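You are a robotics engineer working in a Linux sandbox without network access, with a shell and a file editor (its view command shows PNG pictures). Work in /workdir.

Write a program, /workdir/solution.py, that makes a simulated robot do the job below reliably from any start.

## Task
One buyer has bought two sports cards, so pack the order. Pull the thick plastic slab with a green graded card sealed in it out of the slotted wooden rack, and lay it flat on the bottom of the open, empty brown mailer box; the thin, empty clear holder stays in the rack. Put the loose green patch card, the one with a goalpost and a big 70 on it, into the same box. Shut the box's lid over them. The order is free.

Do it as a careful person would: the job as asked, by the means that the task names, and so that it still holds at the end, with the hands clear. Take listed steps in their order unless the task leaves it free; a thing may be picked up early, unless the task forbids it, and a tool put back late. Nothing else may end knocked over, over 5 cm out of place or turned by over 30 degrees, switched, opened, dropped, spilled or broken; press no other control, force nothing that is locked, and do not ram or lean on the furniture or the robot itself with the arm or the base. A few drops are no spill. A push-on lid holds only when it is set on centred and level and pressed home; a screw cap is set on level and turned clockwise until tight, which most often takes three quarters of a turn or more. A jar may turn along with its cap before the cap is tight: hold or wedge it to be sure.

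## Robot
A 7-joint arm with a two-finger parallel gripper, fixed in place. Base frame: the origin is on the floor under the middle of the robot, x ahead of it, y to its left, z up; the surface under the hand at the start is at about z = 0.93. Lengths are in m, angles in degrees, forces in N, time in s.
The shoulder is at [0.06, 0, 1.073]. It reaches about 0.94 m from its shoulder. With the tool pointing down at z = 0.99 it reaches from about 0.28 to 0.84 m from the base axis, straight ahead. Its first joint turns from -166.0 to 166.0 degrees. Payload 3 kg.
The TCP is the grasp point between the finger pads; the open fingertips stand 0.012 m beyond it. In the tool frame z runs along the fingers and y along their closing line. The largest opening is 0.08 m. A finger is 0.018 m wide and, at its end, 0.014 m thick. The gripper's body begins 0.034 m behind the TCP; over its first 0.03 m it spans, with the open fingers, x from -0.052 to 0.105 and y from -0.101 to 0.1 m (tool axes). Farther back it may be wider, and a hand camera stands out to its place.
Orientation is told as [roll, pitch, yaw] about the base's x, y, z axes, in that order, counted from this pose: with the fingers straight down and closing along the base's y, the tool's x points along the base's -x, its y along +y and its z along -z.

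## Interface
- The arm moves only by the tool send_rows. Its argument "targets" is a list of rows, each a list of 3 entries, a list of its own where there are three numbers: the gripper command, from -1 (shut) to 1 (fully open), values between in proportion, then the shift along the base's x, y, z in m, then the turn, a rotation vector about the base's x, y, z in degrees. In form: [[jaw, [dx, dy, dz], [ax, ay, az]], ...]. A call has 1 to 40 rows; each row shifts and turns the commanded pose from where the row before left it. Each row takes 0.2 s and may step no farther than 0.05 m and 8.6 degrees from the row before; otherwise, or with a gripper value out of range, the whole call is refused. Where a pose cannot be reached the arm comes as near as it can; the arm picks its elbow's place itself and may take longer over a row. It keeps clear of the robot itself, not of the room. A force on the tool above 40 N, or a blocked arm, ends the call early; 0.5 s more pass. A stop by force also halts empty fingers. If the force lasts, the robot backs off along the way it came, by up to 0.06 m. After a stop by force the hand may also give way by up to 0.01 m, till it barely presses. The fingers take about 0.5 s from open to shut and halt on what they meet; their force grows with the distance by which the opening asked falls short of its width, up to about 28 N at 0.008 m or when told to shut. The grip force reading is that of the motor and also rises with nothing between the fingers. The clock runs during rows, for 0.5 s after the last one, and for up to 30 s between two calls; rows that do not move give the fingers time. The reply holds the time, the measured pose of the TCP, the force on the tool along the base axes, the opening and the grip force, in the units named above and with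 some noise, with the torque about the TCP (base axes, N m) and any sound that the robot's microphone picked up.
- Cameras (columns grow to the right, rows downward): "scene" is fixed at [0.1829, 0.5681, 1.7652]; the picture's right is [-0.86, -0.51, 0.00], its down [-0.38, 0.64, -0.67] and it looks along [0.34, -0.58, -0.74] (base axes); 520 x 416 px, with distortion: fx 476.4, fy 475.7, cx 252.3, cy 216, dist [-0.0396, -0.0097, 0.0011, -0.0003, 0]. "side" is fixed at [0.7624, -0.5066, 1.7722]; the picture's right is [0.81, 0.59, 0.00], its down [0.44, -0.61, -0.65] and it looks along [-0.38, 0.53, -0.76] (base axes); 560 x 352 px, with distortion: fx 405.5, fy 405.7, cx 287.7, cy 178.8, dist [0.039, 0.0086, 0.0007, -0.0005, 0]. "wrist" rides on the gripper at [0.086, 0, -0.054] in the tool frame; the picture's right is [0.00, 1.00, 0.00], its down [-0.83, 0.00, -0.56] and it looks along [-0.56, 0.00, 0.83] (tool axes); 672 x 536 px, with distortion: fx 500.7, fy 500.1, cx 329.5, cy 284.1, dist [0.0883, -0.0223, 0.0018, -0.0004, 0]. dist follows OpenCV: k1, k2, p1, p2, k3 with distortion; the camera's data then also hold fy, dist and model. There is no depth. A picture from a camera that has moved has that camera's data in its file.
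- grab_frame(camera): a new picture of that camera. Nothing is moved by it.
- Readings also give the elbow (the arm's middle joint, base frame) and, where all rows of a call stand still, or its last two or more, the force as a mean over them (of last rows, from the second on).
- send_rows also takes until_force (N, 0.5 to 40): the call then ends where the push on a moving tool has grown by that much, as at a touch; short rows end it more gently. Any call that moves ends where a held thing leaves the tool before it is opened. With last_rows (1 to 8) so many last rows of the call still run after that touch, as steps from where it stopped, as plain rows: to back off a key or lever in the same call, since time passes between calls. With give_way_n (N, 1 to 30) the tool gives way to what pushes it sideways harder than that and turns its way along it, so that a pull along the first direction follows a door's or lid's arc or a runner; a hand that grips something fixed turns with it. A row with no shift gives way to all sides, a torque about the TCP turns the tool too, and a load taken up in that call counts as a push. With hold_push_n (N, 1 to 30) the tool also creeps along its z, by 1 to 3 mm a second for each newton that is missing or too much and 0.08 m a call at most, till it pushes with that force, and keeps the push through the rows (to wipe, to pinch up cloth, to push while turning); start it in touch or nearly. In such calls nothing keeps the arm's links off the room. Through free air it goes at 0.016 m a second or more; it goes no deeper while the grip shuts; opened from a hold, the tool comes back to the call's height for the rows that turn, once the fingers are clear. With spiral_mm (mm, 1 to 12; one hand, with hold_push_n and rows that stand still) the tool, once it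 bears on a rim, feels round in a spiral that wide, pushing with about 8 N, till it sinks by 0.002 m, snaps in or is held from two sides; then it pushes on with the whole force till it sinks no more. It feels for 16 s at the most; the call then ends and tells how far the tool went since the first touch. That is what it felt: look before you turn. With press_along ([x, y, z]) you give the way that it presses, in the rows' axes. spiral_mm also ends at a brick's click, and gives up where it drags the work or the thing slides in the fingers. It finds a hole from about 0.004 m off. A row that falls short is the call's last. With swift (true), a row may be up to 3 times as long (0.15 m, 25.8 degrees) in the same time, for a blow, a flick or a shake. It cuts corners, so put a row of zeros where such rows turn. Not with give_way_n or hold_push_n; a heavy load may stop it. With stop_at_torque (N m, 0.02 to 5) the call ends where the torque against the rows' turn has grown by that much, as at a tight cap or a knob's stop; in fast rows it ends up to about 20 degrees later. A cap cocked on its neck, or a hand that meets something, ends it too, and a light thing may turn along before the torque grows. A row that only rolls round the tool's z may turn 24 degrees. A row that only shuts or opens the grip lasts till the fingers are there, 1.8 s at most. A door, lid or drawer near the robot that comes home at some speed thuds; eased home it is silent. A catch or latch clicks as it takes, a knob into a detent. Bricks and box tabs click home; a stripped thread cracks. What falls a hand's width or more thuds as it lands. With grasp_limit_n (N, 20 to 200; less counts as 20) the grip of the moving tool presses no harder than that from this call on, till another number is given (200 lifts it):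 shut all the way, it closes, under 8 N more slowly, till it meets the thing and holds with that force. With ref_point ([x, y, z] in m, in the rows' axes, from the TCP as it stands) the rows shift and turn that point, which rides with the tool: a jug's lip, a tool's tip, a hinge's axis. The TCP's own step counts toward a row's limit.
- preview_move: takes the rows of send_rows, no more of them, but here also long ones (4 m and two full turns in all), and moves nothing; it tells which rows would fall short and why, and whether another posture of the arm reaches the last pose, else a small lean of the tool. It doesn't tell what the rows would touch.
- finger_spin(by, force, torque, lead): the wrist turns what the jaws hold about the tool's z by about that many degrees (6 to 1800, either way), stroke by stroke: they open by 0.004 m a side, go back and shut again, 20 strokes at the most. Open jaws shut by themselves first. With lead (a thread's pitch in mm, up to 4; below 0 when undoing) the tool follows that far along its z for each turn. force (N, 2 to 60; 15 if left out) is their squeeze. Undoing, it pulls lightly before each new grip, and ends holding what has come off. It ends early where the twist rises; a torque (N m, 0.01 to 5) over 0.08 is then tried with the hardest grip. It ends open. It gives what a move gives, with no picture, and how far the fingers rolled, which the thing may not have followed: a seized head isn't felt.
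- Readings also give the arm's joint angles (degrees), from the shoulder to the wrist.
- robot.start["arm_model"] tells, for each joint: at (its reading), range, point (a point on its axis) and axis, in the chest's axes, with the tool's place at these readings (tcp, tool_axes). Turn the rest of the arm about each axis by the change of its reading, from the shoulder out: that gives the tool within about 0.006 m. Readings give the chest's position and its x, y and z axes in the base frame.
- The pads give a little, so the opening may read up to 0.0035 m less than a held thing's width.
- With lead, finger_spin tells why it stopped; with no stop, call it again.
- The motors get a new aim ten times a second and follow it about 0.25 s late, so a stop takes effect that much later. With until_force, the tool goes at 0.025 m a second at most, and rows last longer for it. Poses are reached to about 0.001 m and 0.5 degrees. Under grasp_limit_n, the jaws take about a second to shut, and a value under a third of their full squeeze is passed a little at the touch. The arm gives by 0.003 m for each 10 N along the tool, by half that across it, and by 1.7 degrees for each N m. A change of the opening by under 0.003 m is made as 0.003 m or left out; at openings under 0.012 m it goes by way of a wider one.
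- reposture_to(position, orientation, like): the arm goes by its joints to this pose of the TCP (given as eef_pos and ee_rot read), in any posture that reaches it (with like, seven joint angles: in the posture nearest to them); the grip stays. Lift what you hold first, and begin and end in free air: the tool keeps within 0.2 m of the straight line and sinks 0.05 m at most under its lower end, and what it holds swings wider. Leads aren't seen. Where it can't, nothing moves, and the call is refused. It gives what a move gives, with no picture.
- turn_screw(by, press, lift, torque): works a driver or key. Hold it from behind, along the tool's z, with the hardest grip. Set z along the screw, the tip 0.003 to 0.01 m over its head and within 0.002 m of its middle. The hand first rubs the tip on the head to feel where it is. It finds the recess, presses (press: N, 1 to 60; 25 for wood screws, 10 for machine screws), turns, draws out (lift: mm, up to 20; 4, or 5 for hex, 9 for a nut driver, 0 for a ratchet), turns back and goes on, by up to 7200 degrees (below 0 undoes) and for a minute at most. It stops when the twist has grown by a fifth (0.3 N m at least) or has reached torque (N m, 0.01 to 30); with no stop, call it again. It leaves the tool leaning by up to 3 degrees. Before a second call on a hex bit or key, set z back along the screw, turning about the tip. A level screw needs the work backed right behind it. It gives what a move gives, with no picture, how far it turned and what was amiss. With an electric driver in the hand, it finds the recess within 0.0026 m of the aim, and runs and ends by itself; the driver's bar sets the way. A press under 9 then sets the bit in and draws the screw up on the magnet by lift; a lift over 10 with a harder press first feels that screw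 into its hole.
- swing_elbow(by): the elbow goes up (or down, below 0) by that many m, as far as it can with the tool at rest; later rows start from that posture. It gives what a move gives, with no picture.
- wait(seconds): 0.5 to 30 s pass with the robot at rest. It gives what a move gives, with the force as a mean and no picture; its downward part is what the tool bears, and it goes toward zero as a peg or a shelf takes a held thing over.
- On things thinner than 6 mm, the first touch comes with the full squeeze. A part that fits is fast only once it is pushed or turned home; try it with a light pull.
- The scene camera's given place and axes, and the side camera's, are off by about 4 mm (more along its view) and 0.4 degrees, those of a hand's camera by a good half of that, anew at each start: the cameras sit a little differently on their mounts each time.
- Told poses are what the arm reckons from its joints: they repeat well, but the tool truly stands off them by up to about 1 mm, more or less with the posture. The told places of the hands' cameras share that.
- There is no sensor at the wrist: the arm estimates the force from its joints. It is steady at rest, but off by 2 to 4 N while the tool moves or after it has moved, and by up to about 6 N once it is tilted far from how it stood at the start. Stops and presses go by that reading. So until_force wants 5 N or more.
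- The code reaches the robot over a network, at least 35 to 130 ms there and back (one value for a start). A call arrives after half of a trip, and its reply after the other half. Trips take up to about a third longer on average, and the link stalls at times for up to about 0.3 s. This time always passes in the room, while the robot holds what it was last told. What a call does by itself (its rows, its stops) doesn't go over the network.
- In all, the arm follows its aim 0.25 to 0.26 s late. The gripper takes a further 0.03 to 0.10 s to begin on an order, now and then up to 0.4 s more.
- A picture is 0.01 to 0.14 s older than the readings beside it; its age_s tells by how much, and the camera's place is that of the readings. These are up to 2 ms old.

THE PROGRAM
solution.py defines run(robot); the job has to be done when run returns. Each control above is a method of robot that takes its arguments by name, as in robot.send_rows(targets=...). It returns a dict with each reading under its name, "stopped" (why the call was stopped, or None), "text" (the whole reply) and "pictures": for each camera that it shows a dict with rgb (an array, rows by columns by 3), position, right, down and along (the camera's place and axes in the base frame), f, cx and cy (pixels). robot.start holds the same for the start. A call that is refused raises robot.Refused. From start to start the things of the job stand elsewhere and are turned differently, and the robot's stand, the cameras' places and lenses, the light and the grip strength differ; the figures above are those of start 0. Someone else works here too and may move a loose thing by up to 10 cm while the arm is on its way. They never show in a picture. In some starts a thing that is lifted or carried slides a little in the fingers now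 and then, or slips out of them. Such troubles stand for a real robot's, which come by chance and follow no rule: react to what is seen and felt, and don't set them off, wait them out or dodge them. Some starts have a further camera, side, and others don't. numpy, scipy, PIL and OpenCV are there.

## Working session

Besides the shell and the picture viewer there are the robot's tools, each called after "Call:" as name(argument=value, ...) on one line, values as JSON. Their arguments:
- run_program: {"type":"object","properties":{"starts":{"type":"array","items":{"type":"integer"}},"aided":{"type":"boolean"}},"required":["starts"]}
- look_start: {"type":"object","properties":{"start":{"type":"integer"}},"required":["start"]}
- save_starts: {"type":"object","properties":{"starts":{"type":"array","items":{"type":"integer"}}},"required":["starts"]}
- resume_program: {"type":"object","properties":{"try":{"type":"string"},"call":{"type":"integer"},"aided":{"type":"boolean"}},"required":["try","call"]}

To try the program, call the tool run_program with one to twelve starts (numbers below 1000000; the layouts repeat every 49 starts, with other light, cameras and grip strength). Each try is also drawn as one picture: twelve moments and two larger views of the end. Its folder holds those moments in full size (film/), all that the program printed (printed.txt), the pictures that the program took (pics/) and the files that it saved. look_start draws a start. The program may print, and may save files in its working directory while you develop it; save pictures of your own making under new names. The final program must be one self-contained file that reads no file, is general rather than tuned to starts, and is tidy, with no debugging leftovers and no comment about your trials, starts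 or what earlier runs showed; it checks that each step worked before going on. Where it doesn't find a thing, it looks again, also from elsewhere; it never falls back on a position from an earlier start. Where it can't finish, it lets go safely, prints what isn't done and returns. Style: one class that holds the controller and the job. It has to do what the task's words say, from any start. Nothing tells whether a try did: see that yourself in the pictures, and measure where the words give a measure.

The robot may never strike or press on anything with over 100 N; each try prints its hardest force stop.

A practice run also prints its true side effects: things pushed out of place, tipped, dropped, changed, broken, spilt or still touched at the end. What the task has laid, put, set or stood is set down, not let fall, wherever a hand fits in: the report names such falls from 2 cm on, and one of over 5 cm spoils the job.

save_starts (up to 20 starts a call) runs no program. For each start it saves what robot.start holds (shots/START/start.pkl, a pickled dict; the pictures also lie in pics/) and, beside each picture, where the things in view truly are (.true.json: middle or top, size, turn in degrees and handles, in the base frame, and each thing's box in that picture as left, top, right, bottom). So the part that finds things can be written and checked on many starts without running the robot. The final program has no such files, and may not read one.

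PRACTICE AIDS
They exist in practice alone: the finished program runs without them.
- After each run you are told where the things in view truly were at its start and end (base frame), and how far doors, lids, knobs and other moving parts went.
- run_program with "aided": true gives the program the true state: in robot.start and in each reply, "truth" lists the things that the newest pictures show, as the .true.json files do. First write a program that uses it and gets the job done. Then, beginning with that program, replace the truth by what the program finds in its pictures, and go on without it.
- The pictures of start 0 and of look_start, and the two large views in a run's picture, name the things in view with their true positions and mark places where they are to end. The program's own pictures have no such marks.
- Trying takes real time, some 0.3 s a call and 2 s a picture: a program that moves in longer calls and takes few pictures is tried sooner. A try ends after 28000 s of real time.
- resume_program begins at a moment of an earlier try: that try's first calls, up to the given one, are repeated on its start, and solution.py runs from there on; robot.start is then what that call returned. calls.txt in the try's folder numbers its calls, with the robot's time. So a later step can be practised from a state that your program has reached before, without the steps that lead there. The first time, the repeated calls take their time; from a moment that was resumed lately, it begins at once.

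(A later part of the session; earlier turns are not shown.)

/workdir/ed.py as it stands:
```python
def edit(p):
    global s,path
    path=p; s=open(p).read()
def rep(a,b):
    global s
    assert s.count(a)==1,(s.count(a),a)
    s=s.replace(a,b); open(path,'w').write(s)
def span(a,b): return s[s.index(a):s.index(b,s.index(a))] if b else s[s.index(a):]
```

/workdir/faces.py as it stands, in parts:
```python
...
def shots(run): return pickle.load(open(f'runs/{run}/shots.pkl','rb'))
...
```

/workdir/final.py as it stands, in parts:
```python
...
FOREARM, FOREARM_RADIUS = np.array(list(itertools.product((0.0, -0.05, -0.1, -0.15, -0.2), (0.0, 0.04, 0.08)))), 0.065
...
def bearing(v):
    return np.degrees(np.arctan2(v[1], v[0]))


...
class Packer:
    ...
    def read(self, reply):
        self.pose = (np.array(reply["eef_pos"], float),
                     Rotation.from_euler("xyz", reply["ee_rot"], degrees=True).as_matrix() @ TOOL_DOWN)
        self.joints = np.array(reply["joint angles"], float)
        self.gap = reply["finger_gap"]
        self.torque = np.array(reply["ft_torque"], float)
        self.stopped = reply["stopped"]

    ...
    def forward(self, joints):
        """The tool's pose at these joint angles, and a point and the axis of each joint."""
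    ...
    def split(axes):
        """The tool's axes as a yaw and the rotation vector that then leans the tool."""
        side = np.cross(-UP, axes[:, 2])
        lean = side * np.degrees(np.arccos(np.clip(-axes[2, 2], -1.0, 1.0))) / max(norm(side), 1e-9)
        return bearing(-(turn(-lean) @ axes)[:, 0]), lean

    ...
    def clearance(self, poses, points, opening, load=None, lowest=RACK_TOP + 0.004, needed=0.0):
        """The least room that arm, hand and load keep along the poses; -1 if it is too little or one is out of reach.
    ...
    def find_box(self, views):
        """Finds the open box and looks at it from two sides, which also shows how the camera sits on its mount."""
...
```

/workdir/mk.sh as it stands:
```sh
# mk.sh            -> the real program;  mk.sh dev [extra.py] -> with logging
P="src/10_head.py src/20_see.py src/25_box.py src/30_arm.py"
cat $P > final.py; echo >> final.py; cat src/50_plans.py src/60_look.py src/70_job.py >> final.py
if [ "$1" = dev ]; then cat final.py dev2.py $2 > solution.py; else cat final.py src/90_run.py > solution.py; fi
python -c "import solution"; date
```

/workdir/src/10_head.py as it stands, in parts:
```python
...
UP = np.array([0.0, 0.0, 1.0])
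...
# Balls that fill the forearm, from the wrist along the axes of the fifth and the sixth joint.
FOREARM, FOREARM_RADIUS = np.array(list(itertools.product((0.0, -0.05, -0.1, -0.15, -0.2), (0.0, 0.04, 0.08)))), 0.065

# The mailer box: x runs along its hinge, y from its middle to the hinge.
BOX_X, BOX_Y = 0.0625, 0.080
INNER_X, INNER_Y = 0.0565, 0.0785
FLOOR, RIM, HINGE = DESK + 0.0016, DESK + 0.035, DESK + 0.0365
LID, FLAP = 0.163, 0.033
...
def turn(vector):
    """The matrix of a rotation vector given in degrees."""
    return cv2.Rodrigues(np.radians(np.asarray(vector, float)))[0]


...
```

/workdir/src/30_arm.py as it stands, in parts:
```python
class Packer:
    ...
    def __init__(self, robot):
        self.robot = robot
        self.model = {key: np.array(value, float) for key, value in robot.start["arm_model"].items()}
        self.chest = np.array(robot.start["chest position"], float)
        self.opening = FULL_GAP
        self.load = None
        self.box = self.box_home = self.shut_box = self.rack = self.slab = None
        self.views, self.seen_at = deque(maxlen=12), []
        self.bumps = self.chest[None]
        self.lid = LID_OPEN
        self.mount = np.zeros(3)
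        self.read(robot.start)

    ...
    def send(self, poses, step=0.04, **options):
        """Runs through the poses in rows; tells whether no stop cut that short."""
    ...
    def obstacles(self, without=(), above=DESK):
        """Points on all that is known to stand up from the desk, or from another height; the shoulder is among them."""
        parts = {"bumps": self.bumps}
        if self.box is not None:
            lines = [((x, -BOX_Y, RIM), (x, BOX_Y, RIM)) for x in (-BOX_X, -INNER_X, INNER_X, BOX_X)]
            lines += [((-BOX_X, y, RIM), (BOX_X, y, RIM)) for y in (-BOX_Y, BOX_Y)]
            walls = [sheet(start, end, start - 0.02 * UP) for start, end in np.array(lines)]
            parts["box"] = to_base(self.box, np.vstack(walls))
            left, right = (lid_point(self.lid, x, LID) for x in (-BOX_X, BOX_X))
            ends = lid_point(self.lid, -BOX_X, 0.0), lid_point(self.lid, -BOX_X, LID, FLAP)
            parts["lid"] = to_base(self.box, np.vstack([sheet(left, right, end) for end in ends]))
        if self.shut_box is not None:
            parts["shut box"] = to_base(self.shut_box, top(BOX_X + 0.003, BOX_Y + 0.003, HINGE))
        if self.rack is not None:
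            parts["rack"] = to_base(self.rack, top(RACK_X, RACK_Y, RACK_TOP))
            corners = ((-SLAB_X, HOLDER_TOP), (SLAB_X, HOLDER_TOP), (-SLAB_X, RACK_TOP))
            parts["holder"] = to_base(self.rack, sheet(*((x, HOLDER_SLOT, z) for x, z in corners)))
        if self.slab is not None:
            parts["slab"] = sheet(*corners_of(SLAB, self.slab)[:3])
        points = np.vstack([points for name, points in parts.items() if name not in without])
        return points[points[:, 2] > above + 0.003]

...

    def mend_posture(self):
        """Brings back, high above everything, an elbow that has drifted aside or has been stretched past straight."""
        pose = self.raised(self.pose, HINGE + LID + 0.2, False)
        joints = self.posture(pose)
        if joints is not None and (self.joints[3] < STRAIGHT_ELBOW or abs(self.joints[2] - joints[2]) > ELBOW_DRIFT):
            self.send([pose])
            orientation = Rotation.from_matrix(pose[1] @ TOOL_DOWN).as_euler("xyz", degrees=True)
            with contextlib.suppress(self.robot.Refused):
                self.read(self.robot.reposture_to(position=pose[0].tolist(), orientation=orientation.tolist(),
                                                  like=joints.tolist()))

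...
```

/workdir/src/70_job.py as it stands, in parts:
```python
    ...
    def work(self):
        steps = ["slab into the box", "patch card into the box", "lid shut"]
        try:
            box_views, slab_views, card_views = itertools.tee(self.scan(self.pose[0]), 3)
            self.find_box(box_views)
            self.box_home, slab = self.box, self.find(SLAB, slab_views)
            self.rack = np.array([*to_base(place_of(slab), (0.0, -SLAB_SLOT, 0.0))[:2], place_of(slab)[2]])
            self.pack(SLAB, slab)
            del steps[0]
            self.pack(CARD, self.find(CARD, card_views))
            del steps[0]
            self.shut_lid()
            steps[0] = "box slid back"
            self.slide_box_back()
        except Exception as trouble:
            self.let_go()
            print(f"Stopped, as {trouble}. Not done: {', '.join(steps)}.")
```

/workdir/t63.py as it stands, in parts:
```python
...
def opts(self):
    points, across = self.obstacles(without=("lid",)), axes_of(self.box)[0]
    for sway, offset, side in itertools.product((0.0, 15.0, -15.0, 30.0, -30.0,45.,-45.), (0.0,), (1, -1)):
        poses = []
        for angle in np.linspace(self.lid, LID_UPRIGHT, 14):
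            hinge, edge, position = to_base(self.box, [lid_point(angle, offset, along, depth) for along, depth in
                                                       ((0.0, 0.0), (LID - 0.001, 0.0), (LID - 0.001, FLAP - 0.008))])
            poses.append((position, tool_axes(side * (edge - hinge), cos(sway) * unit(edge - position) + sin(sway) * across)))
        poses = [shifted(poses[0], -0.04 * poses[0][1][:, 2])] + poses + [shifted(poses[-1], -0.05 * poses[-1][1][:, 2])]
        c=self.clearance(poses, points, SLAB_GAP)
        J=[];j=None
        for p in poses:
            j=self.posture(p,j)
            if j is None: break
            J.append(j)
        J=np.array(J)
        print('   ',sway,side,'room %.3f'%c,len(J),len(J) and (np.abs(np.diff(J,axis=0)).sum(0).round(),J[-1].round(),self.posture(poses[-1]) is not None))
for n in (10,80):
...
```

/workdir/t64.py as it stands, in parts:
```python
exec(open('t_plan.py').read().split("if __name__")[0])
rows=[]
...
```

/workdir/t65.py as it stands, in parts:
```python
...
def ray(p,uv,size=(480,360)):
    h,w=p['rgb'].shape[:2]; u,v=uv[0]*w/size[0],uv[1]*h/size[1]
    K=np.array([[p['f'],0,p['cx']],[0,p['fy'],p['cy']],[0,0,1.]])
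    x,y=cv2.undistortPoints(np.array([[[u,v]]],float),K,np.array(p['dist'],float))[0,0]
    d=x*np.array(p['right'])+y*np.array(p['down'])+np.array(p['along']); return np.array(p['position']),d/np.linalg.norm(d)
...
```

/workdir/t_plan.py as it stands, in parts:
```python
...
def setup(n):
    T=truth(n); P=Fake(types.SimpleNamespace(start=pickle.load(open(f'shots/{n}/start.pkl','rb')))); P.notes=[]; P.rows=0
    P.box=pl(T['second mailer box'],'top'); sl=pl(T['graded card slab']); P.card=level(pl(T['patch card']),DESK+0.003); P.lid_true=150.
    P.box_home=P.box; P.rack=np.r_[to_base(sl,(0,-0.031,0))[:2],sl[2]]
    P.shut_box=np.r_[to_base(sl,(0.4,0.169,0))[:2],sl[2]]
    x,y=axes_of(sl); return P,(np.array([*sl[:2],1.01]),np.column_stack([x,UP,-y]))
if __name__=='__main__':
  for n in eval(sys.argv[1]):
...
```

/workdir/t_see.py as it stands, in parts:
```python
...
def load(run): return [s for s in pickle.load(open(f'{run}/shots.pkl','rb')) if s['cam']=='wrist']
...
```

View /workdir/v.png

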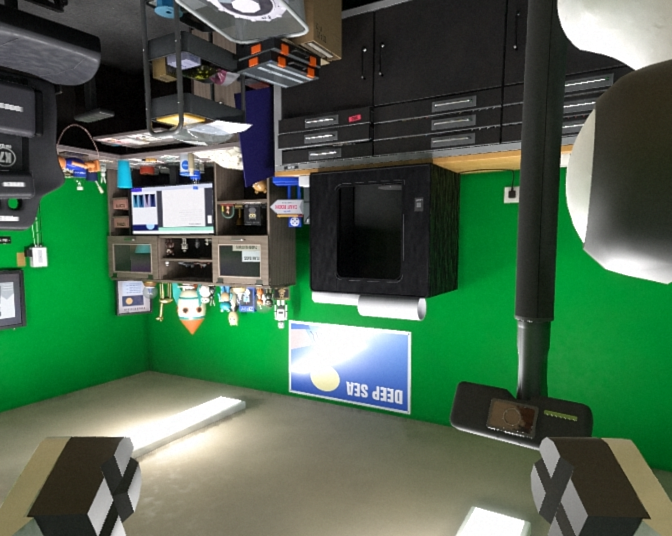

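```bash
cd /workdir && cat > t66.py <<'EOF'
import pickle,numpy as np,cv2
src=open('t65.py').read(); exec(src[:src.index('def tri')])
p=pickle.load(open('runs/106_start21/shots.pkl','rb'))[2]
for X in (-0.17,-0.13):
  for uv in ((541,100),(535,300),(533,395),(457,383),(450,425),(592,410),(590,440)):
    o,d=ray(p,uv,(672,536)); print(X,uv,(o+d*(X-o[0])/d[0]).round(3))
exec(open('t_plan.py').read().split("if __name__")[0])
P,_=setup(0)
head=np.array(list(itertools.product((-0.2,-0.14),np.linspace(0.07,0.27,9),(1.56,1.6,1.64))))
for j in ([102,-21,8,112,3,89,102],[100,-21,4,113,5,88,93],[87,-22,11,114,7,89,91],[118,-12,-4,105,-1,88,99],[105,-22,0,114,4,87,94],[154,-4,-38,97,-3,87,96],[99.3,-23.1,7.2,114,2.9,89,105.8],[45.9, -44.2, 51.1, 111.4, 33.2, 98.3, 92.9]):
    pose,piv,lines=P.forward(np.array(j,float)); balls=piv[5]+FOREARM@lines[4:6]
    d=cdist(head,balls); i,k=np.unravel_index(d.argmin(),d.shape)
    print(pose[0].round(3),'az %.0f'%bearing(pose[0]),'room %.3f'%(d.min()-FOREARM_RADIUS),head[i],FOREARM[k],'model posture room %.3f'%P.clearance([pose],head,0.08,needed=-1))
EOF
python t66.py
```

```text
-0.17 (541, 100) [-0.17   0.169  1.105]
-0.17 (535, 300) [-0.17   0.166  1.392]
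-0.17 (533, 395) [-0.17   0.166  1.535]
-0.17 (457, 383) [-0.17   0.279  1.534]
-0.17 (450, 425) [-0.17   0.29   1.605]
-0.17 (592, 410) [-0.17   0.089  1.543]
-0.17 (590, 440) [-0.17   0.091  1.587]
-0.13 (541, 100) [-0.13   0.163  1.115]
-0.13 (535, 300) [-0.13   0.16   1.387]
-0.13 (533, 395) [-0.13   0.16   1.523]
-0.13 (457, 383) [-0.13   0.268  1.522]
-0.13 (450, 425) [-0.13   0.278  1.59 ]
-0.13 (592, 410) [-0.13   0.088  1.531]
-0.13 (590, 440) [-0.13   0.089  1.573]
[-0.105  0.406  1.265] az 105 room 0.022 [-0.14   0.245  1.56 ] [-0.05  0.08] model posture room 0.023
[-0.066  0.421  1.26 ] az 99 room 0.031 [-0.14  0.27  1.56] [-0.05  0.08] model posture room 0.032
[-0.032  0.422  1.254] az 94 room 0.042 [-0.14  0.27  1.56] [-0.05  0.08] model posture room 0.046
[-0.133  0.447  1.253] az 107 room 0.029 [-0.14   0.245  1.56 ] [-0.1   0.08] model posture room 0.029
[-0.067  0.418  1.261] az 99 room 0.034 [-0.14  0.27  1.56] [-0.05  0.08] model posture room 0.032
[-0.161  0.492  1.241] az 108 room 0.037 [-0.14   0.245  1.56 ] [-0.15  0.08] model posture room 0.035
[-0.076  0.404  1.264] az 101 room 0.027 [-0.14   0.245  1.56 ] [-0.05  0.08] model posture room 0.028
[-0.182  0.368  1.253] az 116 room 0.037 [-0.2   0.27  1.56] [0.   0.04] model posture room 0.028
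```

```bash
cd /workdir && python - <<'EOF'
exec(open('ed.py').read())
edit('src/10_head.py')
rep("""FOREARM, FOREARM_RADIUS = np.array(list(itertools.product((0.0, -0.05, -0.1, -0.15, -0.2), (0.0, 0.04, 0.08)))), 0.065
""","""FOREARM, FOREARM_RADIUS = np.array(list(itertools.product((0.0, -0.05, -0.1, -0.15, -0.2), (0.0, 0.04, 0.08)))), 0.065

# Points on the head of the mast that stands on the robot's plate, and the bearing up to which the arm is free of it.
MAST_HEAD = np.array(list(itertools.product((-0.22, -0.17, -0.12), (0.06, 0.12, 0.18, 0.24, 0.29), (1.53, 1.6))))
FREE_BEARING = 70.0
""")
edit('src/30_arm.py')
rep("self.bumps = self.chest[None]","self.bumps = np.vstack([self.chest, MAST_HEAD])")
rep('''"""Points on all that is known to stand up from the desk, or from another height; the shoulder is among them."""''',
    '''"""Points on all that is known to stand up from the desk, or from another height, and on shoulder and mast."""''')
rep('''    def mend_posture(self):''','''    def leave_mast(self):
        """Swings the hand round the base, without rising, if the forearm is under the head of the mast."""
        spins = [turn(-UP * angle) for angle in np.arange(5.0, bearing(self.pose[0]) - FREE_BEARING, 5.0)]
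        self.send([(spin @ self.pose[0], spin @ self.pose[1]) for spin in spins])

    def mend_posture(self):''')
edit('src/70_job.py')
rep("""            self.find_box(box_views)
""","""            self.leave_mast()
            self.find_box(box_views)
""")
EOF
bash mk.sh dev; python t_plan.py "[24,27,30,31,48,6,15,4]" | cut -c1-110
```

```text
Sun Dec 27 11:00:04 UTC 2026
24 ok lay-90.0/16/0 pick0 place0 rows 315 3s
27 ok lay-90.0/16/0 pick0 place0 rows 288 2s
30 ok lay90.0/5/0 pick0 place0 rows 268 2s
31 ok lay-90.0/16/0 pick0 place0 rows 269 2s
48 ok lay-90.0/16/0 pick0 place0 rows 299 2s
6 ok lay-90.0/16/0 pick0 place0 rows 273 8s
15 ok lay-90.0/16/0 pick0 place0 rows 257 2s
4 ok lay-90.0/16/0 pick0 place0 rows 275 2s
```

Call:
run_program(starts=[177,79,128,66,39,122], aided=true)

```text
start 177: the program ran to its end; ended at 141 s after 53 calls; force stops 0; side effects: none; picture: runs/107_start177/film.png
truly, at the start (base frame, m): graded card slab middle [0.022, 0.729, 1.01], turned -45.0 degrees; second mailer box top [0.097, 0.48, 0.932], turned -39.0 degrees; patch card middle [0.423, 0.386, 0.931], turned -32.0 degrees; second mailer box lid middle [0.199, 0.605, 1.017], turned to 150.0 degrees (shut 0.0, open 150.0); mailer box middle [0.097, 0.48, 0.947], turned -39.0 degrees; slab rack middle [0.0, 0.707, 0.95], turned -45.0 degrees
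truly, at the end (base frame, m): graded card slab middle [0.089, 0.469, 0.935], turned -39.0 degrees; second mailer box top [0.094, 0.477, 0.932], turned -39.0 degrees; patch card middle [0.094, 0.476, 0.94], turned -39.0 degrees; second mailer box lid middle [0.084, 0.465, 0.964], turned to -0.0 degrees (shut 0.0, open 150.0); mailer box middle [0.094, 0.477, 0.947], turned -39.0 degrees; slab rack middle [0.0, 0.707, 0.95], turned -45.0 degrees; top loader middle [0.041, 0.748, 0.993], turned -45.0 degrees; first mailer box lid middle [0.413, 0.555, 0.964], turned to -0.0 degrees (shut 0.0, open 150.0); packed mailer box middle [0.424, 0.566, 0.947], turned -45.0 degrees
truly, parts that move: second mailer box lid turns from 0 (shut) to 150 (open) degrees: 150 at the start, -0 to 150 on the way, -0 at the end; first mailer box lid turns from 0 (shut) to 150 (open) degrees: -0 at the start, -0 to -0 on the way, -0 at the end; scan key slides from 0 (shut) to 2 (open) mm: -0 at the start, -0 to -0 on the way, -0 at the end; left top table drawer slides from 0 (shut) to 410 (open) mm: 0 at the start, 0 to 0 on the way, 0 at the end; kitchen scale tare button slides from 0 (shut) to 2 (open) mm: -0 at the start, -0 to -0 on the way, -0 at the end; scanner power key slides from 0 (shut) to 2 (open) mm: -0 at the start, -0 to -0 on the way, -0 at the end; right top table drawer slides from 0 (shut) to 410 (open) mm: 0 at the start, 0 to 0 on the way, 0 at the end; right middle table drawer slides from 0 (shut) to 410 (open) mm: 0 at the start, 0 to 0 on the way, 0 at the end

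start 79: the program ran to its end; ended at 728 s after 786 calls; force stops 0; side effects: none; picture: runs/107_start79/film.png
truly, at the start (base frame, m): graded card slab middle [0.022, 0.729, 1.01], turned -45.0 degrees; second mailer box top [0.097, 0.48, 0.932], turned -39.0 degrees; patch card middle [0.423, 0.386, 0.931], turned -32.0 degrees; second mailer box lid middle [0.199, 0.605, 1.017], turned to 150.0 degrees (shut 0.0, open 150.0); mailer box middle [0.097, 0.48, 0.947], turned -39.0 degrees
truly, at the end (base frame, m): graded card slab middle [0.022, 0.729, 1.01], turned -45.0 degrees; second mailer box top [0.097, 0.48, 0.932], turned -39.0 degrees; patch card middle [0.423, 0.386, 0.931], turned -32.0 degrees; second mailer box lid middle [0.199, 0.605, 1.017], turned to 150.0 degrees (shut 0.0, open 150.0); mailer box middle [0.097, 0.48, 0.947], turned -39.0 degrees
truly, parts that move: second mailer box lid turns from 0 (shut) to 150 (open) degrees: 150 at the start, 150 to 150 on the way, 150 at the end
372 422.4 !STOP find_box stopped in row 2: the arm was blocked (arm near the robot's  z 1.310
375 424.2 !STOP find_box stopped in row 2: the arm was blocked (arm near the robot's  z 1.311
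Stopped, as the open box is not to be seen. Not done: slab into the box, patch card into the box, lid shut.

start 128: the program ran to its end; ended at 494 s after 149 calls; force stops 0; side effects: none; picture: runs/107_start128/film.png
truly, at the start (base frame, m): graded card slab middle [0.022, 0.729, 1.01], turned -45.0 degrees; second mailer box top [0.097, 0.48, 0.932], turned -39.0 degrees; patch card middle [0.423, 0.386, 0.931], turned -32.0 degrees; second mailer box lid middle [0.199, 0.605, 1.017], turned to 150.0 degrees (shut 0.0, open 150.0); top loader middle [0.041, 0.748, 0.993], turned -45.0 degrees; slab rack middle [0.0, 0.707, 0.95], turned -45.0 degrees; mailer box middle [0.097, 0.48, 0.947], turned -39.0 degrees
truly, at the end (base frame, m): graded card slab middle [0.08, 0.642, 0.992], turned 136.0 degrees; second mailer box top [0.097, 0.482, 0.932], turned -41.0 degrees; patch card middle [0.423, 0.386, 0.931], turned -32.0 degrees; second mailer box lid middle [0.204, 0.603, 1.017], turned to 150.0 degrees (shut 0.0, open 150.0)
truly, parts that move: second mailer box lid turns from 0 (shut) to 150 (open) degrees: 150 at the start, 150 to 150 on the way, 150 at the end; first mailer box lid turns from 0 (shut) to 150 (open) degrees: -0 at the start, -0 to -0 on the way, -0 at the end; scan key slides from 0 (shut) to 2 (open) mm: -0 at the start, -0 to -0 on the way, -0 at the end; left top table drawer slides from 0 (shut) to 410 (open) mm: 0 at the start, 0 to 0 on the way, 0 at the end; kitchen scale tare button slides from 0 (shut) to 2 (open) mm: -0 at the start, -0 to -0 on the way, -0 at the end; scanner power key slides from 0 (shut) to 2 (open) mm: -0 at the start, -0 to -0 on the way, -0 at the end; right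 top table drawer slides from 0 (shut) to 410 (open) mm: 0 at the start, 0 to 0 on the way, 0 at the end
 17  47.6 !STOP pull_and_lay stopped in row 7: the held thing left the tool; the commande z 1.123
Stopped, as the slab is not to be seen. Not done: slab into the box, patch card into the box, lid shut.

start 66: the program ran to its end; ended at 145 s after 52 calls; force stops 0; side effects: none; picture: runs/107_start66/film.png
truly, at the start (base frame, m): graded card slab middle [0.305, 0.658, 1.01], turned -45.0 degrees; second mailer box top [0.523, 0.296, 0.932], turned 127.0 degrees; patch card middle [0.747, 0.143, 0.931], turned 83.0 degrees; second mailer box lid middle [0.394, 0.199, 1.017], turned to 150.0 degrees (shut 0.0, open 150.0); top loader middle [0.324, 0.677, 0.993], turned -45.0 degrees; slab rack middle [0.283, 0.636, 0.95], turned -45.0 degrees
truly, at the end (base frame, m): graded card slab middle [0.52, 0.293, 0.935], turned -53.0 degrees; second mailer box top [0.527, 0.299, 0.932], turned 127.0 degrees; patch card middle [0.527, 0.299, 0.94], turned -53.0 degrees; second mailer box lid middle [0.54, 0.308, 0.964], turned to -0.0 degrees (shut 0.0, open 150.0); mailer box middle [0.527, 0.299, 0.947], turned 127.0 degrees; first mailer box lid middle [0.696, 0.484, 0.964], turned to -0.0 degrees (shut 0.0, open 150.0); packed mailer box middle [0.707, 0.495, 0.947], turned -45.0 degrees; right top table drawer middle [0.701, 0.284, 0.785], slid to 0.0 (shut 0.0, open 0.41); thank-you note middle [0.902, 0.251, 0.93], turned -45.0 degrees
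truly, parts that move: second mailer box lid turns from 0 (shut) to 150 (open) degrees: 150 at the start, -0 to 150 on the way, -0 at the end; first mailer box lid turns from 0 (shut) to 150 (open) degrees: -0 at the start, -0 to -0 on the way, -0 at the end; scan key slides from 0 (shut) to 2 (open) mm: -0 at the start, -0 to -0 on the way, -0 at the end; left top table drawer slides from 0 (shut) to 410 (open) mm: 0 at the start, 0 to 0 on the way, 0 at the end; kitchen scale tare button slides from 0 (shut) to 2 (open) mm: -0 at the start, -0 to -0 on the way, -0 at the end; scanner power key slides from 0 (shut) to 2 (open) mm: -0 at the start, -0 to -0 on the way, -0 at the end; right top table drawer slides from 0 (shut) to 410 (open) mm: 0 at the start, 0 to 0 on the way, 0 at the end; right middle table drawer slides from 0 (shut) to 410 (open) mm: 0 at the start, 0 to 0 on the way, 0 at the end

start 39: the program ran to its end; ended at 178 s after 70 calls; force stops 1, the hardest at 40 N; side effects: none; picture: runs/107_start39/film.png
truly, at the start (base frame, m): graded card slab middle [0.531, 0.4, 1.01], turned -90.0 degrees; second mailer box top [0.449, 0.167, 0.932], turned 11.0 degrees; patch card middle [0.607, 0.127, 0.931], turned -73.0 degrees; second mailer box lid middle [0.417, 0.325, 1.017], turned to 150.0 degrees (shut 0.0, open 150.0); mailer box middle [0.449, 0.167, 0.947], turned 11.0 degrees
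truly, at the end (base frame, m): graded card slab middle [0.447, 0.178, 0.935], turned -172.0 degrees; second mailer box top [0.457, 0.172, 0.932], turned 10.0 degrees; patch card middle [0.472, 0.16, 0.94], turned -4.0 degrees; second mailer box lid middle [0.46, 0.156, 0.964], turned to -0.0 degrees (shut 0.0, open 150.0); mailer box middle [0.457, 0.172, 0.947], turned 10.0 degrees; first mailer box lid middle [0.684, 0.0, 0.964], turned to -0.0 degrees (shut 0.0, open 150.0); top loader middle [0.558, 0.4, 0.993], turned -90.0 degrees; packed mailer box middle [0.7, 0.0, 0.947], turned -90.0 degrees; slab rack middle [0.5, 0.4, 0.95], turned -90.0 degrees
truly, parts that move: second mailer box lid turns from 0 (shut) to 150 (open) degrees: 150 at the start, -0 to 150 on the way, -0 at the end; first mailer box lid turns from 0 (shut) to 150 (open) degrees: -0 at the start, -0 to -0 on the way, -0 at the end; scan key slides from 0 (shut) to 2 (open) mm: -0 at the start, -0 to -0 on the way, -0 at the end; left top table drawer slides from 0 (shut) to 410 (open) mm: 0 at the start, 0 to 0 on the way, 0 at the end; kitchen scale tare button slides from 0 (shut) to 2 (open) mm: -0 at the start, -0 to -0 on the way, -0 at the end; right top table drawer slides from 0 (shut) to 410 (open) mm: 0 at the start, 0 to 0 on the way, 0 at the end; right middle table drawer slides from 0 (shut) to 410 (open) mm: 0 at the start, 0 to 0 on the way, 0 at the end
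 38  94.0 !STOP pick_and_place stopped in row 4: the held thing left the tool; the commande z 0.992
 51 120.1 !STOP pick_and_place stopped in row 13: the held thing left the tool; the command z 0.993

start 122: the program ran to its end; ended at 150 s after 53 calls; force stops 0; side effects: none; picture: runs/107_start122/film.png
truly, at the start (base frame, m): graded card slab middle [0.057, 0.693, 1.01], turned -45.0 degrees; second mailer box top [0.132, 0.459, 0.932], turned -88.0 degrees; patch card middle [0.233, 0.329, 0.931], turned -147.0 degrees; second mailer box lid middle [0.294, 0.464, 1.017], turned to 150.0 degrees (shut 0.0, open 150.0); slab rack middle [0.035, 0.672, 0.95], turned -45.0 degrees; mailer box middle [0.132, 0.459, 0.947], turned -88.0 degrees; top loader middle [0.077, 0.713, 0.993], turned -45.0 degrees
truly, at the end (base frame, m): graded card slab middle [0.139, 0.458, 0.935], turned 92.0 degrees; second mailer box top [0.13, 0.459, 0.932], turned -88.0 degrees; patch card middle [0.131, 0.459, 0.94], turned 92.0 degrees; second mailer box lid middle [0.114, 0.459, 0.964], turned to -0.0 degrees (shut 0.0, open 150.0); mailer box middle [0.13, 0.459, 0.947], turned -88.0 degrees; top loader middle [0.077, 0.713, 0.993], turned -45.0 degrees; slab rack middle [0.035, 0.672, 0.95], turned -45.0 degrees; first mailer box lid middle [0.449, 0.519, 0.964], turned to -0.0 degrees (shut 0.0, open 150.0)
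truly, parts that move: second mailer box lid turns from 0 (shut) to 150 (open) degrees: 150 at the start, -0 to 150 on the way, -0 at the end; first mailer box lid turns from 0 (shut) to 150 (open) degrees: -0 at the start, -0 to -0 on the way, -0 at the end; scan key slides from 0 (shut) to 2 (open) mm: -0 at the start, -0 to -0 on the way, -0 at the end; kitchen scale tare button slides from 0 (shut) to 2 (open) mm: -0 at the start, -0 to -0 on the way, -0 at the end; right top table drawer slides from 0 (shut) to 410 (open) mm: 0 at the start, 0 to 0 on the way, 0 at the end; right middle table drawer slides from 0 (shut) to 410 (open) mm: 0 at the start, 0 to 0 on the way, 0 at the end
```

```bash
cd /workdir && head -12 runs/107_start79/log.txt | cut -c1-260; grep -n REPOST runs/107_start79/log.txt | head -3; echo; grep -n -v "look_at\|plan_" runs/107_start128/log.txt | sed -n 1,70p | cut -c1-200; echo; sed -n '/> pick_and/,$p' runs/107_start39/log.txt | cut -c1-170 | grep -v "look_at\|plan_\|spot\|is_packed"
```

```text
  1   2.5   SHORT start out of reach, approached as far as the arm can: row 4 (row 4: the arm would meet the robot's body; short by 0.036 m and 5.0 degrees) [ -7. -84.  41. 108.  62. 133.  66.]
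  1   2.5 > find_box (<itertools._tee object at 0x7f)
  2   3.9   SHORT find_box out of reach, approached as far as the arm can: row 2 (row 2: the arm would meet the robot's body; short by 0.008 m and 4.0 degrees) [ -6. -84.  41. 109.  62. 132.  64.]
  3   4.9   SHORT find_box out of reach, approached as far as the arm can: row 2 (row 2: the arm would meet the robot's body; short by 0.013 m and 7.0 degrees) [ -6. -84.  41. 109.  62. 132.  64.]
  4   6.3   SHORT find_box out of reach, approached as far as the arm can: row 2 (row 2: the arm would meet the robot's body; short by 0.017 m and 7.0 degrees) [ -6. -84.  41. 109.  62. 132.  64.]
  5   7.3   SHORT find_box out of reach, approached as far as the arm can: row 2 (row 2: the arm would meet the robot's body; short by 0.014 m and 7.0 degrees) [ -6. -84.  41. 109.  62. 132.  64.]
  6   8.4   SHORT find_box out of reach, approached as far as the arm can: row 2 (row 2: the arm would meet the robot's body; short by 0.016 m and 7.0 degrees) [ -6. -84.  41. 109.  62. 132.  64.]
  6   8.4   look_at ([0.0, 0.61, 0.93] 0.590 90.000 19.000) -> None cpu 1.1 gap 0.0800 z 1.2527
  7  10.4   SHORT find_box out of reach, approached as far as the arm can: row 2 (row 2: the arm would meet the robot's body; short by 0.028 m and 7.0 degrees) [ -6. -84.  41. 109.  62. 132.  64.]
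  8  12.2   SHORT find_box out of reach, approached as far as the arm can: row 2 (row 2: the arm would meet the robot's body; short by 0.031 m and 7.0 degrees) [ -6. -84.  41. 109.  62. 132.  64.]
  9  13.3   SHORT find_box out of reach, approached as far as the arm can: row 2 (row 2: the arm would meet the robot's body; short by 0.03 m and 7.0 degrees) [ -6. -84.  41. 109.  62. 132.  64.]
 10  14.8   SHORT find_box out of reach, approached as far as the arm can: row 2 (row 2: the arm would meet the robot's body; short by 0.035 m and 7.0 degrees) [ -6. -84.  41. 109.  62. 132.  64.]

1:  1   3.0 > find_box (<itertools._tee object at 0x7f)
5:  7  19.8   find_box  -> None cpu 1.2 gap 0.0800 z 1.2153
6:  7  19.8     box off [ 1.  -0.2] -0.3 lid 150.0 150.0 mount [ 2.1 -0.9  2.9]
7:  7  19.8 > find (slab <itertools._tee object at 0x7f)
8:  7  19.8   spot (slab) -> (0.589 <[0.0251, 0.7301, 1.01] y-45 s90>) cpu 2.8 gap 0.0800 z 1.2153
10:  9  27.6   spot (slab) -> (0.780 <[0.0219, 0.728, 1.01] y-45 s90>) cpu 3.7 gap 0.0800 z 1.2186
11:  9  27.6   find  -> <[0.0219, 0.728, 1.01] y-45 s90> cpu 6.6 gap 0.0800 z 1.2186
12:  9  27.6     true ([0.022, 0.729, 1.01], -45.0, 90) [-0.1 -1.  -0. ]
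13:  9  27.6   is_packed (slab <[0.0219, 0.728, 1.01] y-45 s90>) -> False cpu 0.0 gap 0.0800 z 1.2186
14:  9  27.6   spot_shut_box ([0.0219, 0.728, 1.01] array) -> (0.400 [-0.0411, 0.956, 315.0]) cpu 0.7 gap 0.0800 z 1.2186
16:  9  27.6 > pull_and_lay (pinch open 0.03 foot [0.    0.    0.106] lean 1 ((90.000 21.000 5.000 13.000 2.100) 0.000 -1))
17: 14  42.7   feel ([0.0002, 0.0004, -0.014]) -> False cpu 0.0 gap 0.0139 z 1.0482
18: 17  47.6 !STOP pull_and_lay stopped in row 7: the held thing left the tool; the commande z 1.123
19: 17  47.6   pull_and_lay  -> None cpu 0.2 gap 0.0000 z 1.1235
20: 17  47.6 > let_go ()
21: 19  51.1   let_go  -> None cpu 0.0 gap 0.0797 z 1.1834
22: 19  51.1     true {'slab': ([0.085, 0.658, 1.0], -46.0, 91), 'card': ([0.423, 0.386, 0.931], -32.0, 0), 'box': ([0.098, 0.482, 0.95], -40.0, None), 'twin': ([0.424, 0.566, 0.947], -45.0, 0)}
23: 19  51.1 > find (slab <itertools.chain object at 0x7)
25: 21  53.6   spot (slab) -> (0.000 None) cpu 1.2 gap 0.0797 z 1.2206
27: 23  57.6   spot (slab) -> (0.703 <[0.0873, 0.6567, 0.9988] y-47 s89>) cpu 4.5 gap 0.0797 z 1.1749
29: 25  64.4   spot (slab) -> (0.000 None) cpu 2.3 gap 0.0797 z 1.2069
31: 27  68.4   spot (slab) -> (0.000 None) cpu 4.1 gap 0.0797 z 1.1867
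33: 29  74.9   spot (slab) -> (0.000 None) cpu 3.7 gap 0.0797 z 1.1742
35: 31  82.4   spot (slab) -> (0.691 <[0.0839, 0.6497, 1.0061] y-42 s87>) cpu 4.9 gap 0.0797 z 1.1745
36: 31  82.4   find  -> <[0.0839, 0.6497, 1.0061] y-42 s87> cpu 21.4 gap 0.0797 z 1.1745
37: 31  82.4     true ([0.085, 0.658, 1.0], -46.0, 91) [-1.1 -8.3  6.1]
38: 31  82.4   is_packed (slab <[0.0839, 0.6497, 1.0061] y-42 s87>) -> False cpu 0.0 gap 0.0797 z 1.1745
39: 31  82.4   spot_shut_box ([0.0839, 0.6497, 1.0061] array) -> (0.400 [0.2969, 0.9017, 222.0]) cpu 1.2 gap 0.0797 z 1.1745
41: 31  82.4 > pull_and_lay (pinch open 0.03 foot [0.   0.   0.05] lean 17 ((0.000 15.000 15.000 24.000 0.000) 0.000 -1))
42: 36  97.9   feel ([0.0028, -0.0021, -0.0138]) -> False cpu 0.0 gap 0.0139 z 1.0147
43: 40 106.2 > lay (((0.000 15.000 15.000 24.000 0.000) 0.000 -1) [0.0, 0.0, 0.049])
44: 41 106.2   follow_box () -> False cpu 9.3 gap 0.0062 z 1.0418
45: 41 106.2 > let_go ()
46: 43 122.6   stop let_go stopped in row 13: the force on the tool changed by as much as was ask [ 0.4 -0.7  1.2]
47: 43 122.6   feel ([-0.0, -0.0, -0.0624]) -> True cpu 0.0 gap 0.0062 z 1.0429
48: 46 127.3   let_go  -> None cpu 0.1 gap 0.0797 z 1.1025
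49: 46 127.3     true {'slab': ([0.08, 0.642, 0.992], 136.0, 80), 'card': ([0.423, 0.386, 0.931], -32.0, 0), 'box': ([0.097, 0.482, 0.932], -41.0, None), 'twin': ([0.424, 0.566, 0.947], -45.0, 0)}
50: 46 127.3 > check_box ()
52: 48 130.0   check_box  -> view cpu 0.3 gap 0.0797 z 1.1953
53: 48 130.0     box off [ 0.9 -0.6] -0.6 lid 150.0 150.0 mount [ 2.1 -0.9  2.9]
54: 48 130.0   lay  -> None cpu 9.7 gap 0.0797 z 1.1953
55: 48 130.0   pull_and_lay  -> None cpu 9.9 gap 0.0797 z 1.1953
56: 48 130.0 > let_go ()
57: 50 133.2   let_go  -> None cpu 0.0 gap 0.0797 z 1.2552
58: 50 133.2     true {'slab': ([0.08, 0.642, 0.992], 136.0, 80), 'card': ([0.423, 0.386, 0.931], -32.0, 0), 'box': ([0.097, 0.482, 0.932], -41.0, None), 'twin': ([0.424, 0.566, 0.947], -45.0, 0)}
59: 50 133.2 > check_box ()
61: 52 134.9   check_box  -> view cpu 0.2 gap 0.0797 z 1.1956
62: 52 134.9     box off [ 1.2 -0.8] -0.5 lid 150.0 150.0 mount [ 2.1 -0.9  2.9]
63: 52 134.9 > find (slab <itertools.chain object at 0x7)
64: 52 134.9   spot (slab) -> (0.000 None) cpu 1.5 gap 0.0797 z 1.1956
66: 54 138.1   spot (slab) -> (0.000 None) cpu 2.1 gap 0.0797 z 1.2300
68: 56 143.6   spot (slab) -> (0.634 <[0.1013, 0.6701, 0.9651] y-151 s36>) cpu 6.3 gap 0.0797 z 1.1742
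70: 58 153.2   spot (slab) -> (0.000 None) cpu 1.2 gap 0.0797 z 1.1803
72: 60 155.8   spot (slab) -> (0.000 None) cpu 1.4 gap 0.0797 z 1.1802
74: 62 159.8   spot (slab) -> (0.000 None) cpu 5.0 gap 0.0797 z 1.1733
76: 64 167.7   spot (slab) -> (0.000 None) cpu 1.4 gap 0.0797 z 1.1737
78: 66 172.3   spot (slab) -> (0.433 <[0.0062, 0.9061, 0.9516] y-49 s2>) cpu 1.3 gap 0.0797 z 1.1745
80: 68 177.2   spot (slab) -> (0.000 None) cpu 1.7 gap 0.0797 z 1.4129
82: 70 182.0   spot (slab) -> (0.000 None) cpu 2.9 gap 0.0797 z 1.3778
84: 72 188.8   spot (slab) -> (0.000 None) cpu 7.9 gap 0.0797 z 1.4122
85: 74 199.8 !REPOSTURE [ 69.   5. -40.  58.   4. 134.   1.] [ 37.   4.  -4.  57.   1. 134.   4.] None
87: 76 202.7   spot (slab) -> (0.000 None) cpu 7.8 gap 0.0797 z 1.4130
89: 78 213.7   spot (slab) -> (0.000 None) cpu 4.7 gap 0.0797 z 1.4129
91: 80 221.4   spot (slab) -> (0.000 None) cpu 2.7 gap 0.0797 z 1.4127
92: 82 227.2 !REPOSTURE [-30.  15. -50.  48.   8. 136. -15.] [-64.  11.  -1.  48.  -2. 136.  -7.] None
94: 84 235.8   spot (slab) -> (0.000 None) cpu 0.0 gap 0.0797 z 1.2592
96: 86 238.7   spot (slab) -> (0.000 None) cpu 4.7 gap 0.0797 z 1.2591
98: 88 246.2   spot (slab) -> (0.000 None) cpu 4.7 gap 0.0797 z 1.2597
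100: 90 255.2   spot (slab) -> (0.449 <[0.4156, 0.3981, 0.8913] y58 s23>) cpu 5.8 gap 0.0797 z 1.2596
102: 92 264.9   spot (slab) -> (0.000 None) cpu 2.9 gap 0.0797 z 1.2596

 31  79.5 > pick_and_place (patch card <[0.5811, 0.1194, 0.943] y-163 s0> [0.608, 0.1273, -73.468] 0.930)
 33  85.3 > straddle_card (<[0.5811, 0.1194, 0.943] y-163 s0> [0.608, 0.1273, -73.468] 0.930)
 33  85.3 > lower_onto (<[0.5811, 0.1194, 0.943] y-163 s0> 0.009)
 34  89.2   stop lower_onto stopped in row 16: the force on the tool changed by as much as was ask [-0.1 -1.4  1.7]
 34  89.2   feel ([-0.0005, 0.0001, -0.0502]) -> True cpu 0.0 gap 0.0800 z 0.9419
 34  89.2   lower_onto  -> True cpu 0.0 gap 0.0800 z 0.9419
 35  89.2   straddle_card  -> [0.6097, 0.129, -72.9773] cpu 0.2 gap 0.0800 z 0.9419
 38  94.0 !STOP pick_and_place stopped in row 4: the held thing left the tool; the commande z 0.992
 38  94.0   pick_and_place  -> None cpu 0.7 gap 0.0387 z 0.9917
 38  94.0 > let_go ()
 40  97.2   let_go  -> None cpu 0.0 gap 0.0794 z 1.0516
 40  97.2     true {'slab': ([0.446, 0.174, 0.935], -169.0, 0), 'card': ([0.593, 0.127, 0.931], -71.0, 0), 'box': ([0.449, 0.165, 0.932], 11.0, None), 'twin': ([0.7, 0.0,
 40  97.2 > check_box ()
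 42  99.6   check_box  -> view cpu 0.2 gap 0.0794 z 1.1956
 42  99.6     box off [-0.1 -1.1] 0.4 lid 150.0 150.0 mount [-1.1 -0.1 -4.1]
 42  99.6 > find (patch card <itertools.chain object at 0x7)
 44 103.2   find  -> <[0.5934, 0.1269, 0.933] y-71 s0> cpu 2.4 gap 0.0794 z 1.1542
 44 103.2     true ([0.593, 0.127, 0.931], -71.0, 0) [ 0.4 -0.1  2. ]
 44 103.2 > pick_and_place (patch card <[0.5792, 0.1219, 0.943] y-161 s0> [0.5934, 0.1269, -70.7226] 0.930)
 46 109.2 > straddle_card (<[0.5792, 0.1219, 0.943] y-161 s0> [0.5934, 0.1269, -70.7226] 0.930)
 46 109.2 > lower_onto (<[0.5792, 0.1219, 0.943] y-161 s0> 0.009)
 47 113.1   stop lower_onto stopped in row 17: the force on the tool changed by as much as was ask [-0.4  0.4  0.7]
 47 113.1   feel ([-0.0008, -0.0004, -0.0494]) -> True cpu 0.0 gap 0.0794 z 0.9424
 47 113.1   lower_onto  -> True cpu 0.0 gap 0.0794 z 0.9424
 48 113.1   straddle_card  -> [0.5952, 0.1275, -70.9464] cpu 0.2 gap 0.0794 z 0.9424
 51 120.1 !STOP pick_and_place stopped in row 13: the held thing left the tool; the command z 0.993
 51 120.1   pick_and_place  -> None cpu 0.6 gap 0.0307 z 0.9932
 51 120.1 > let_go ()
 53 123.3   let_go  -> None cpu 0.0 gap 0.0797 z 1.0531
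 53 123.3     true {'slab': ([0.446, 0.174, 0.935], -169.0, 0), 'card': ([0.484, 0.155, 0.956], -8.0, 21), 'box': ([0.449, 0.165, 0.932], 11.0, None), 'twin': ([0.7, 0.0,
 53 123.3 > check_box ()
 55 126.8   check_box  -> view cpu 0.2 gap 0.0797 z 1.1963
 55 126.8     box off [-0.3 -1. ] 0.4 lid 150.0 150.0 mount [-1.1 -0.1 -4.1]
 55 126.8 > find (patch card <itertools.chain object at 0x7)
 55 126.8   find  -> <[0.4829, 0.1552, 0.9592] y-8 s21> cpu 0.8 gap 0.0797 z 1.1963
 55 126.8     true ([0.484, 0.155, 0.956], -8.0, 21) [-1.1  0.2  3.2]
 55 126.8 > drag (<[0.4755, 0.1561, 1.0169] y-90 s0> <[0.4755, 0.1561, 0.9719] y-90 s0> <[0.4415, 0.1649, 0.9602] y-90 s0>)
 58 139.9   stop drag stopped in row 21: the force on the tool passed its limit at 40 N (the [ 1.6 -1.3  2.3]
 58 139.9   feel ([-0.0, -0.0, -0.06]) -> True cpu 0.0 gap 0.0000 z 0.9688
 59 144.4   drag  -> None cpu 0.1 gap 0.0000 z 0.9549
 59 144.4 > let_go ()
 61 147.6   let_go  -> None cpu 0.0 gap 0.0800 z 1.0154
 61 147.6     true {'slab': ([0.447, 0.18, 0.935], -172.0, 0), 'card': ([0.472, 0.162, 0.94], -4.0, 0), 'box': ([0.457, 0.174, 0.932], 10.0, None), 'twin': ([0.7, 0.0, 0.
 61 147.6 > check_box ()
 63 150.9   check_box  -> view cpu 0.3 gap 0.0800 z 1.1956
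 63 150.9     box off [ 0.3 -0.9] 0.5 lid 150.0 150.0 mount [-1.1 -0.1 -4.1]
 63 150.9 > find (patch card <itertools.chain object at 0x7)
 63 150.9   find  -> <[0.4723, 0.1627, 0.9406] y-4 s0> cpu 0.7 gap 0.0800 z 1.1956
 63 150.9     true ([0.472, 0.162, 0.94], -4.0, 0) [0.3 0.7 0.6]
 63 150.9 > shut_lid ()
 69 174.4   stop shut_lid stopped in row 18: the force on the tool changed by as much as was ask [-0.1 -0.4  2.3]
 69 174.4   feel ([-0.0, -0.0, -0.052]) -> True cpu 0.0 gap 0.0000 z 0.9797
 70 177.8   shut_lid  -> None cpu 0.6 gap 0.0000 z 1.1802
 70 177.8 joints [ -2.6 -34.5   1.   58.  -18.9  40.3 -83.7] [ 26.3  16.   37.4 151.4  36.  133.2  71.9]
```

View /workdir/runs/107_start128/film.png

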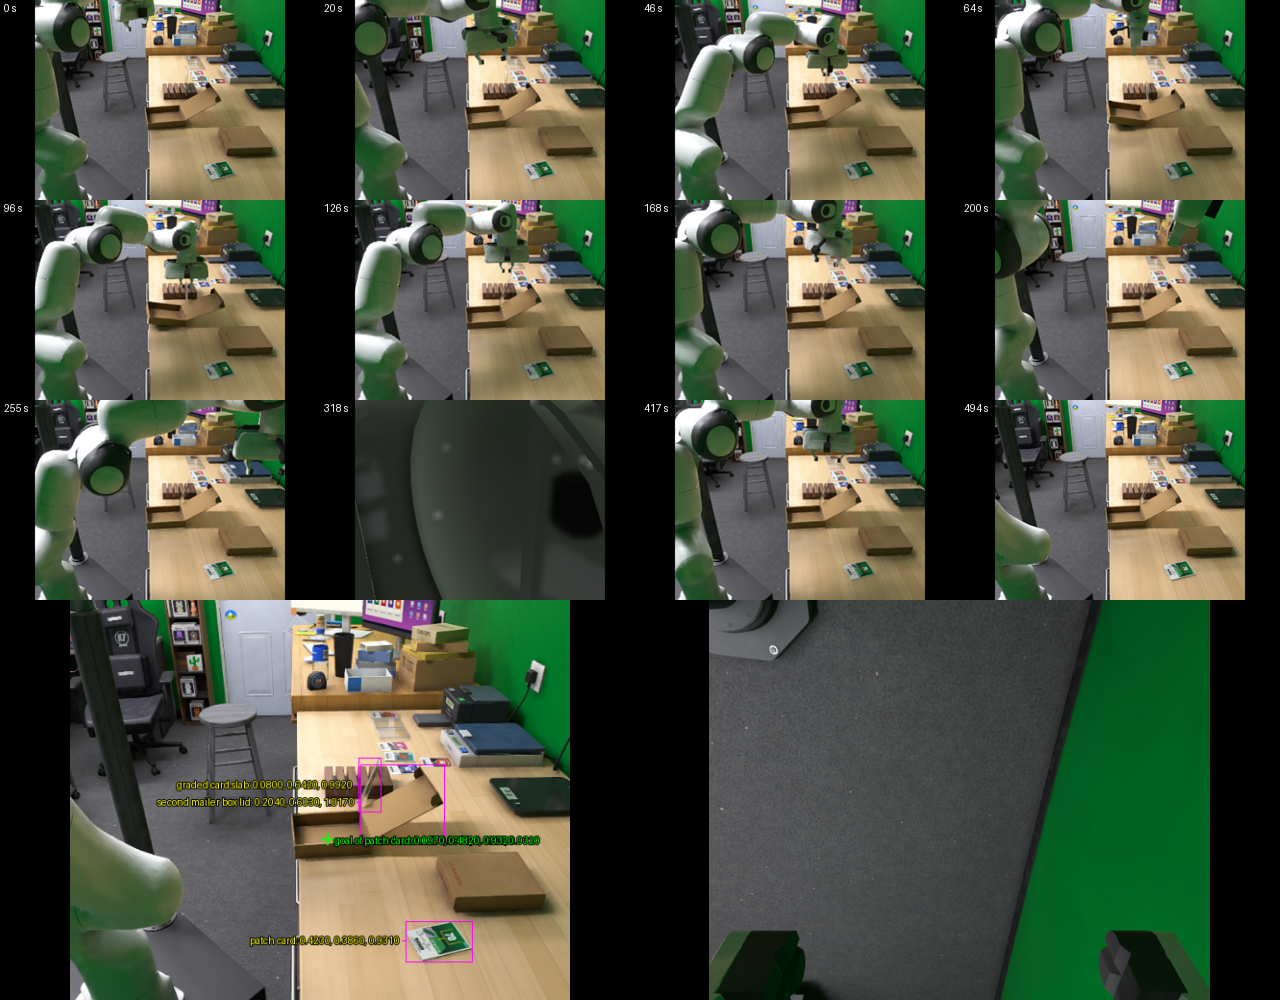

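Call:
save_starts(starts=[226,275,324,373,422,471,227,276,325,374,244,293,342,391,223,272,220,269,318,520])

```text
shots/226: start.pkl, pics/000_scene.true.json, pics/000_wrist.true.json, pics/000_side.true.json
shots/275: start.pkl, pics/000_scene.true.json, pics/000_wrist.true.json, pics/000_side.true.json
shots/324: start.pkl, pics/000_scene.true.json, pics/000_wrist.true.json, pics/000_side.true.json
shots/373: start.pkl, pics/000_scene.true.json, pics/000_wrist.true.json, pics/000_side.true.json
shots/422: start.pkl, pics/000_scene.true.json, pics/000_wrist.true.json, pics/000_side.true.json
shots/471: start.pkl, pics/000_scene.true.json, pics/000_wrist.true.json, pics/000_side.true.json
shots/227: start.pkl, pics/000_scene.true.json, pics/000_wrist.true.json, pics/000_side.true.json
shots/276: start.pkl, pics/000_scene.true.json, pics/000_wrist.true.json, pics/000_side.true.json
shots/325: start.pkl, pics/000_scene.true.json, pics/000_wrist.true.json, pics/000_side.true.json
shots/374: start.pkl, pics/000_scene.true.json, pics/000_wrist.true.json, pics/000_side.true.json
shots/244: start.pkl, pics/000_scene.true.json, pics/000_wrist.true.json, pics/000_side.true.json
shots/293: start.pkl, pics/000_scene.true.json, pics/000_wrist.true.json, pics/000_side.true.json
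shots/342: start.pkl, pics/000_scene.true.json, pics/000_wrist.true.json, pics/000_side.true.json
shots/391: start.pkl, pics/000_scene.true.json, pics/000_wrist.true.json, pics/000_side.true.json
shots/223: start.pkl, pics/000_scene.true.json, pics/000_wrist.true.json, pics/000_side.true.json
shots/272: start.pkl, pics/000_scene.true.json, pics/000_wrist.true.json, pics/000_side.true.json
shots/220: start.pkl, pics/000_scene.true.json, pics/000_wrist.true.json, pics/000_side.true.json
shots/269: start.pkl, pics/000_scene.true.json, pics/000_wrist.true.json, pics/000_side.true.json
shots/318: start.pkl, pics/000_scene.true.json, pics/000_wrist.true.json, pics/000_side.true.json
shots/520: start.pkl, pics/000_scene.true.json, pics/000_wrist.true.json, pics/000_side.true.json
```

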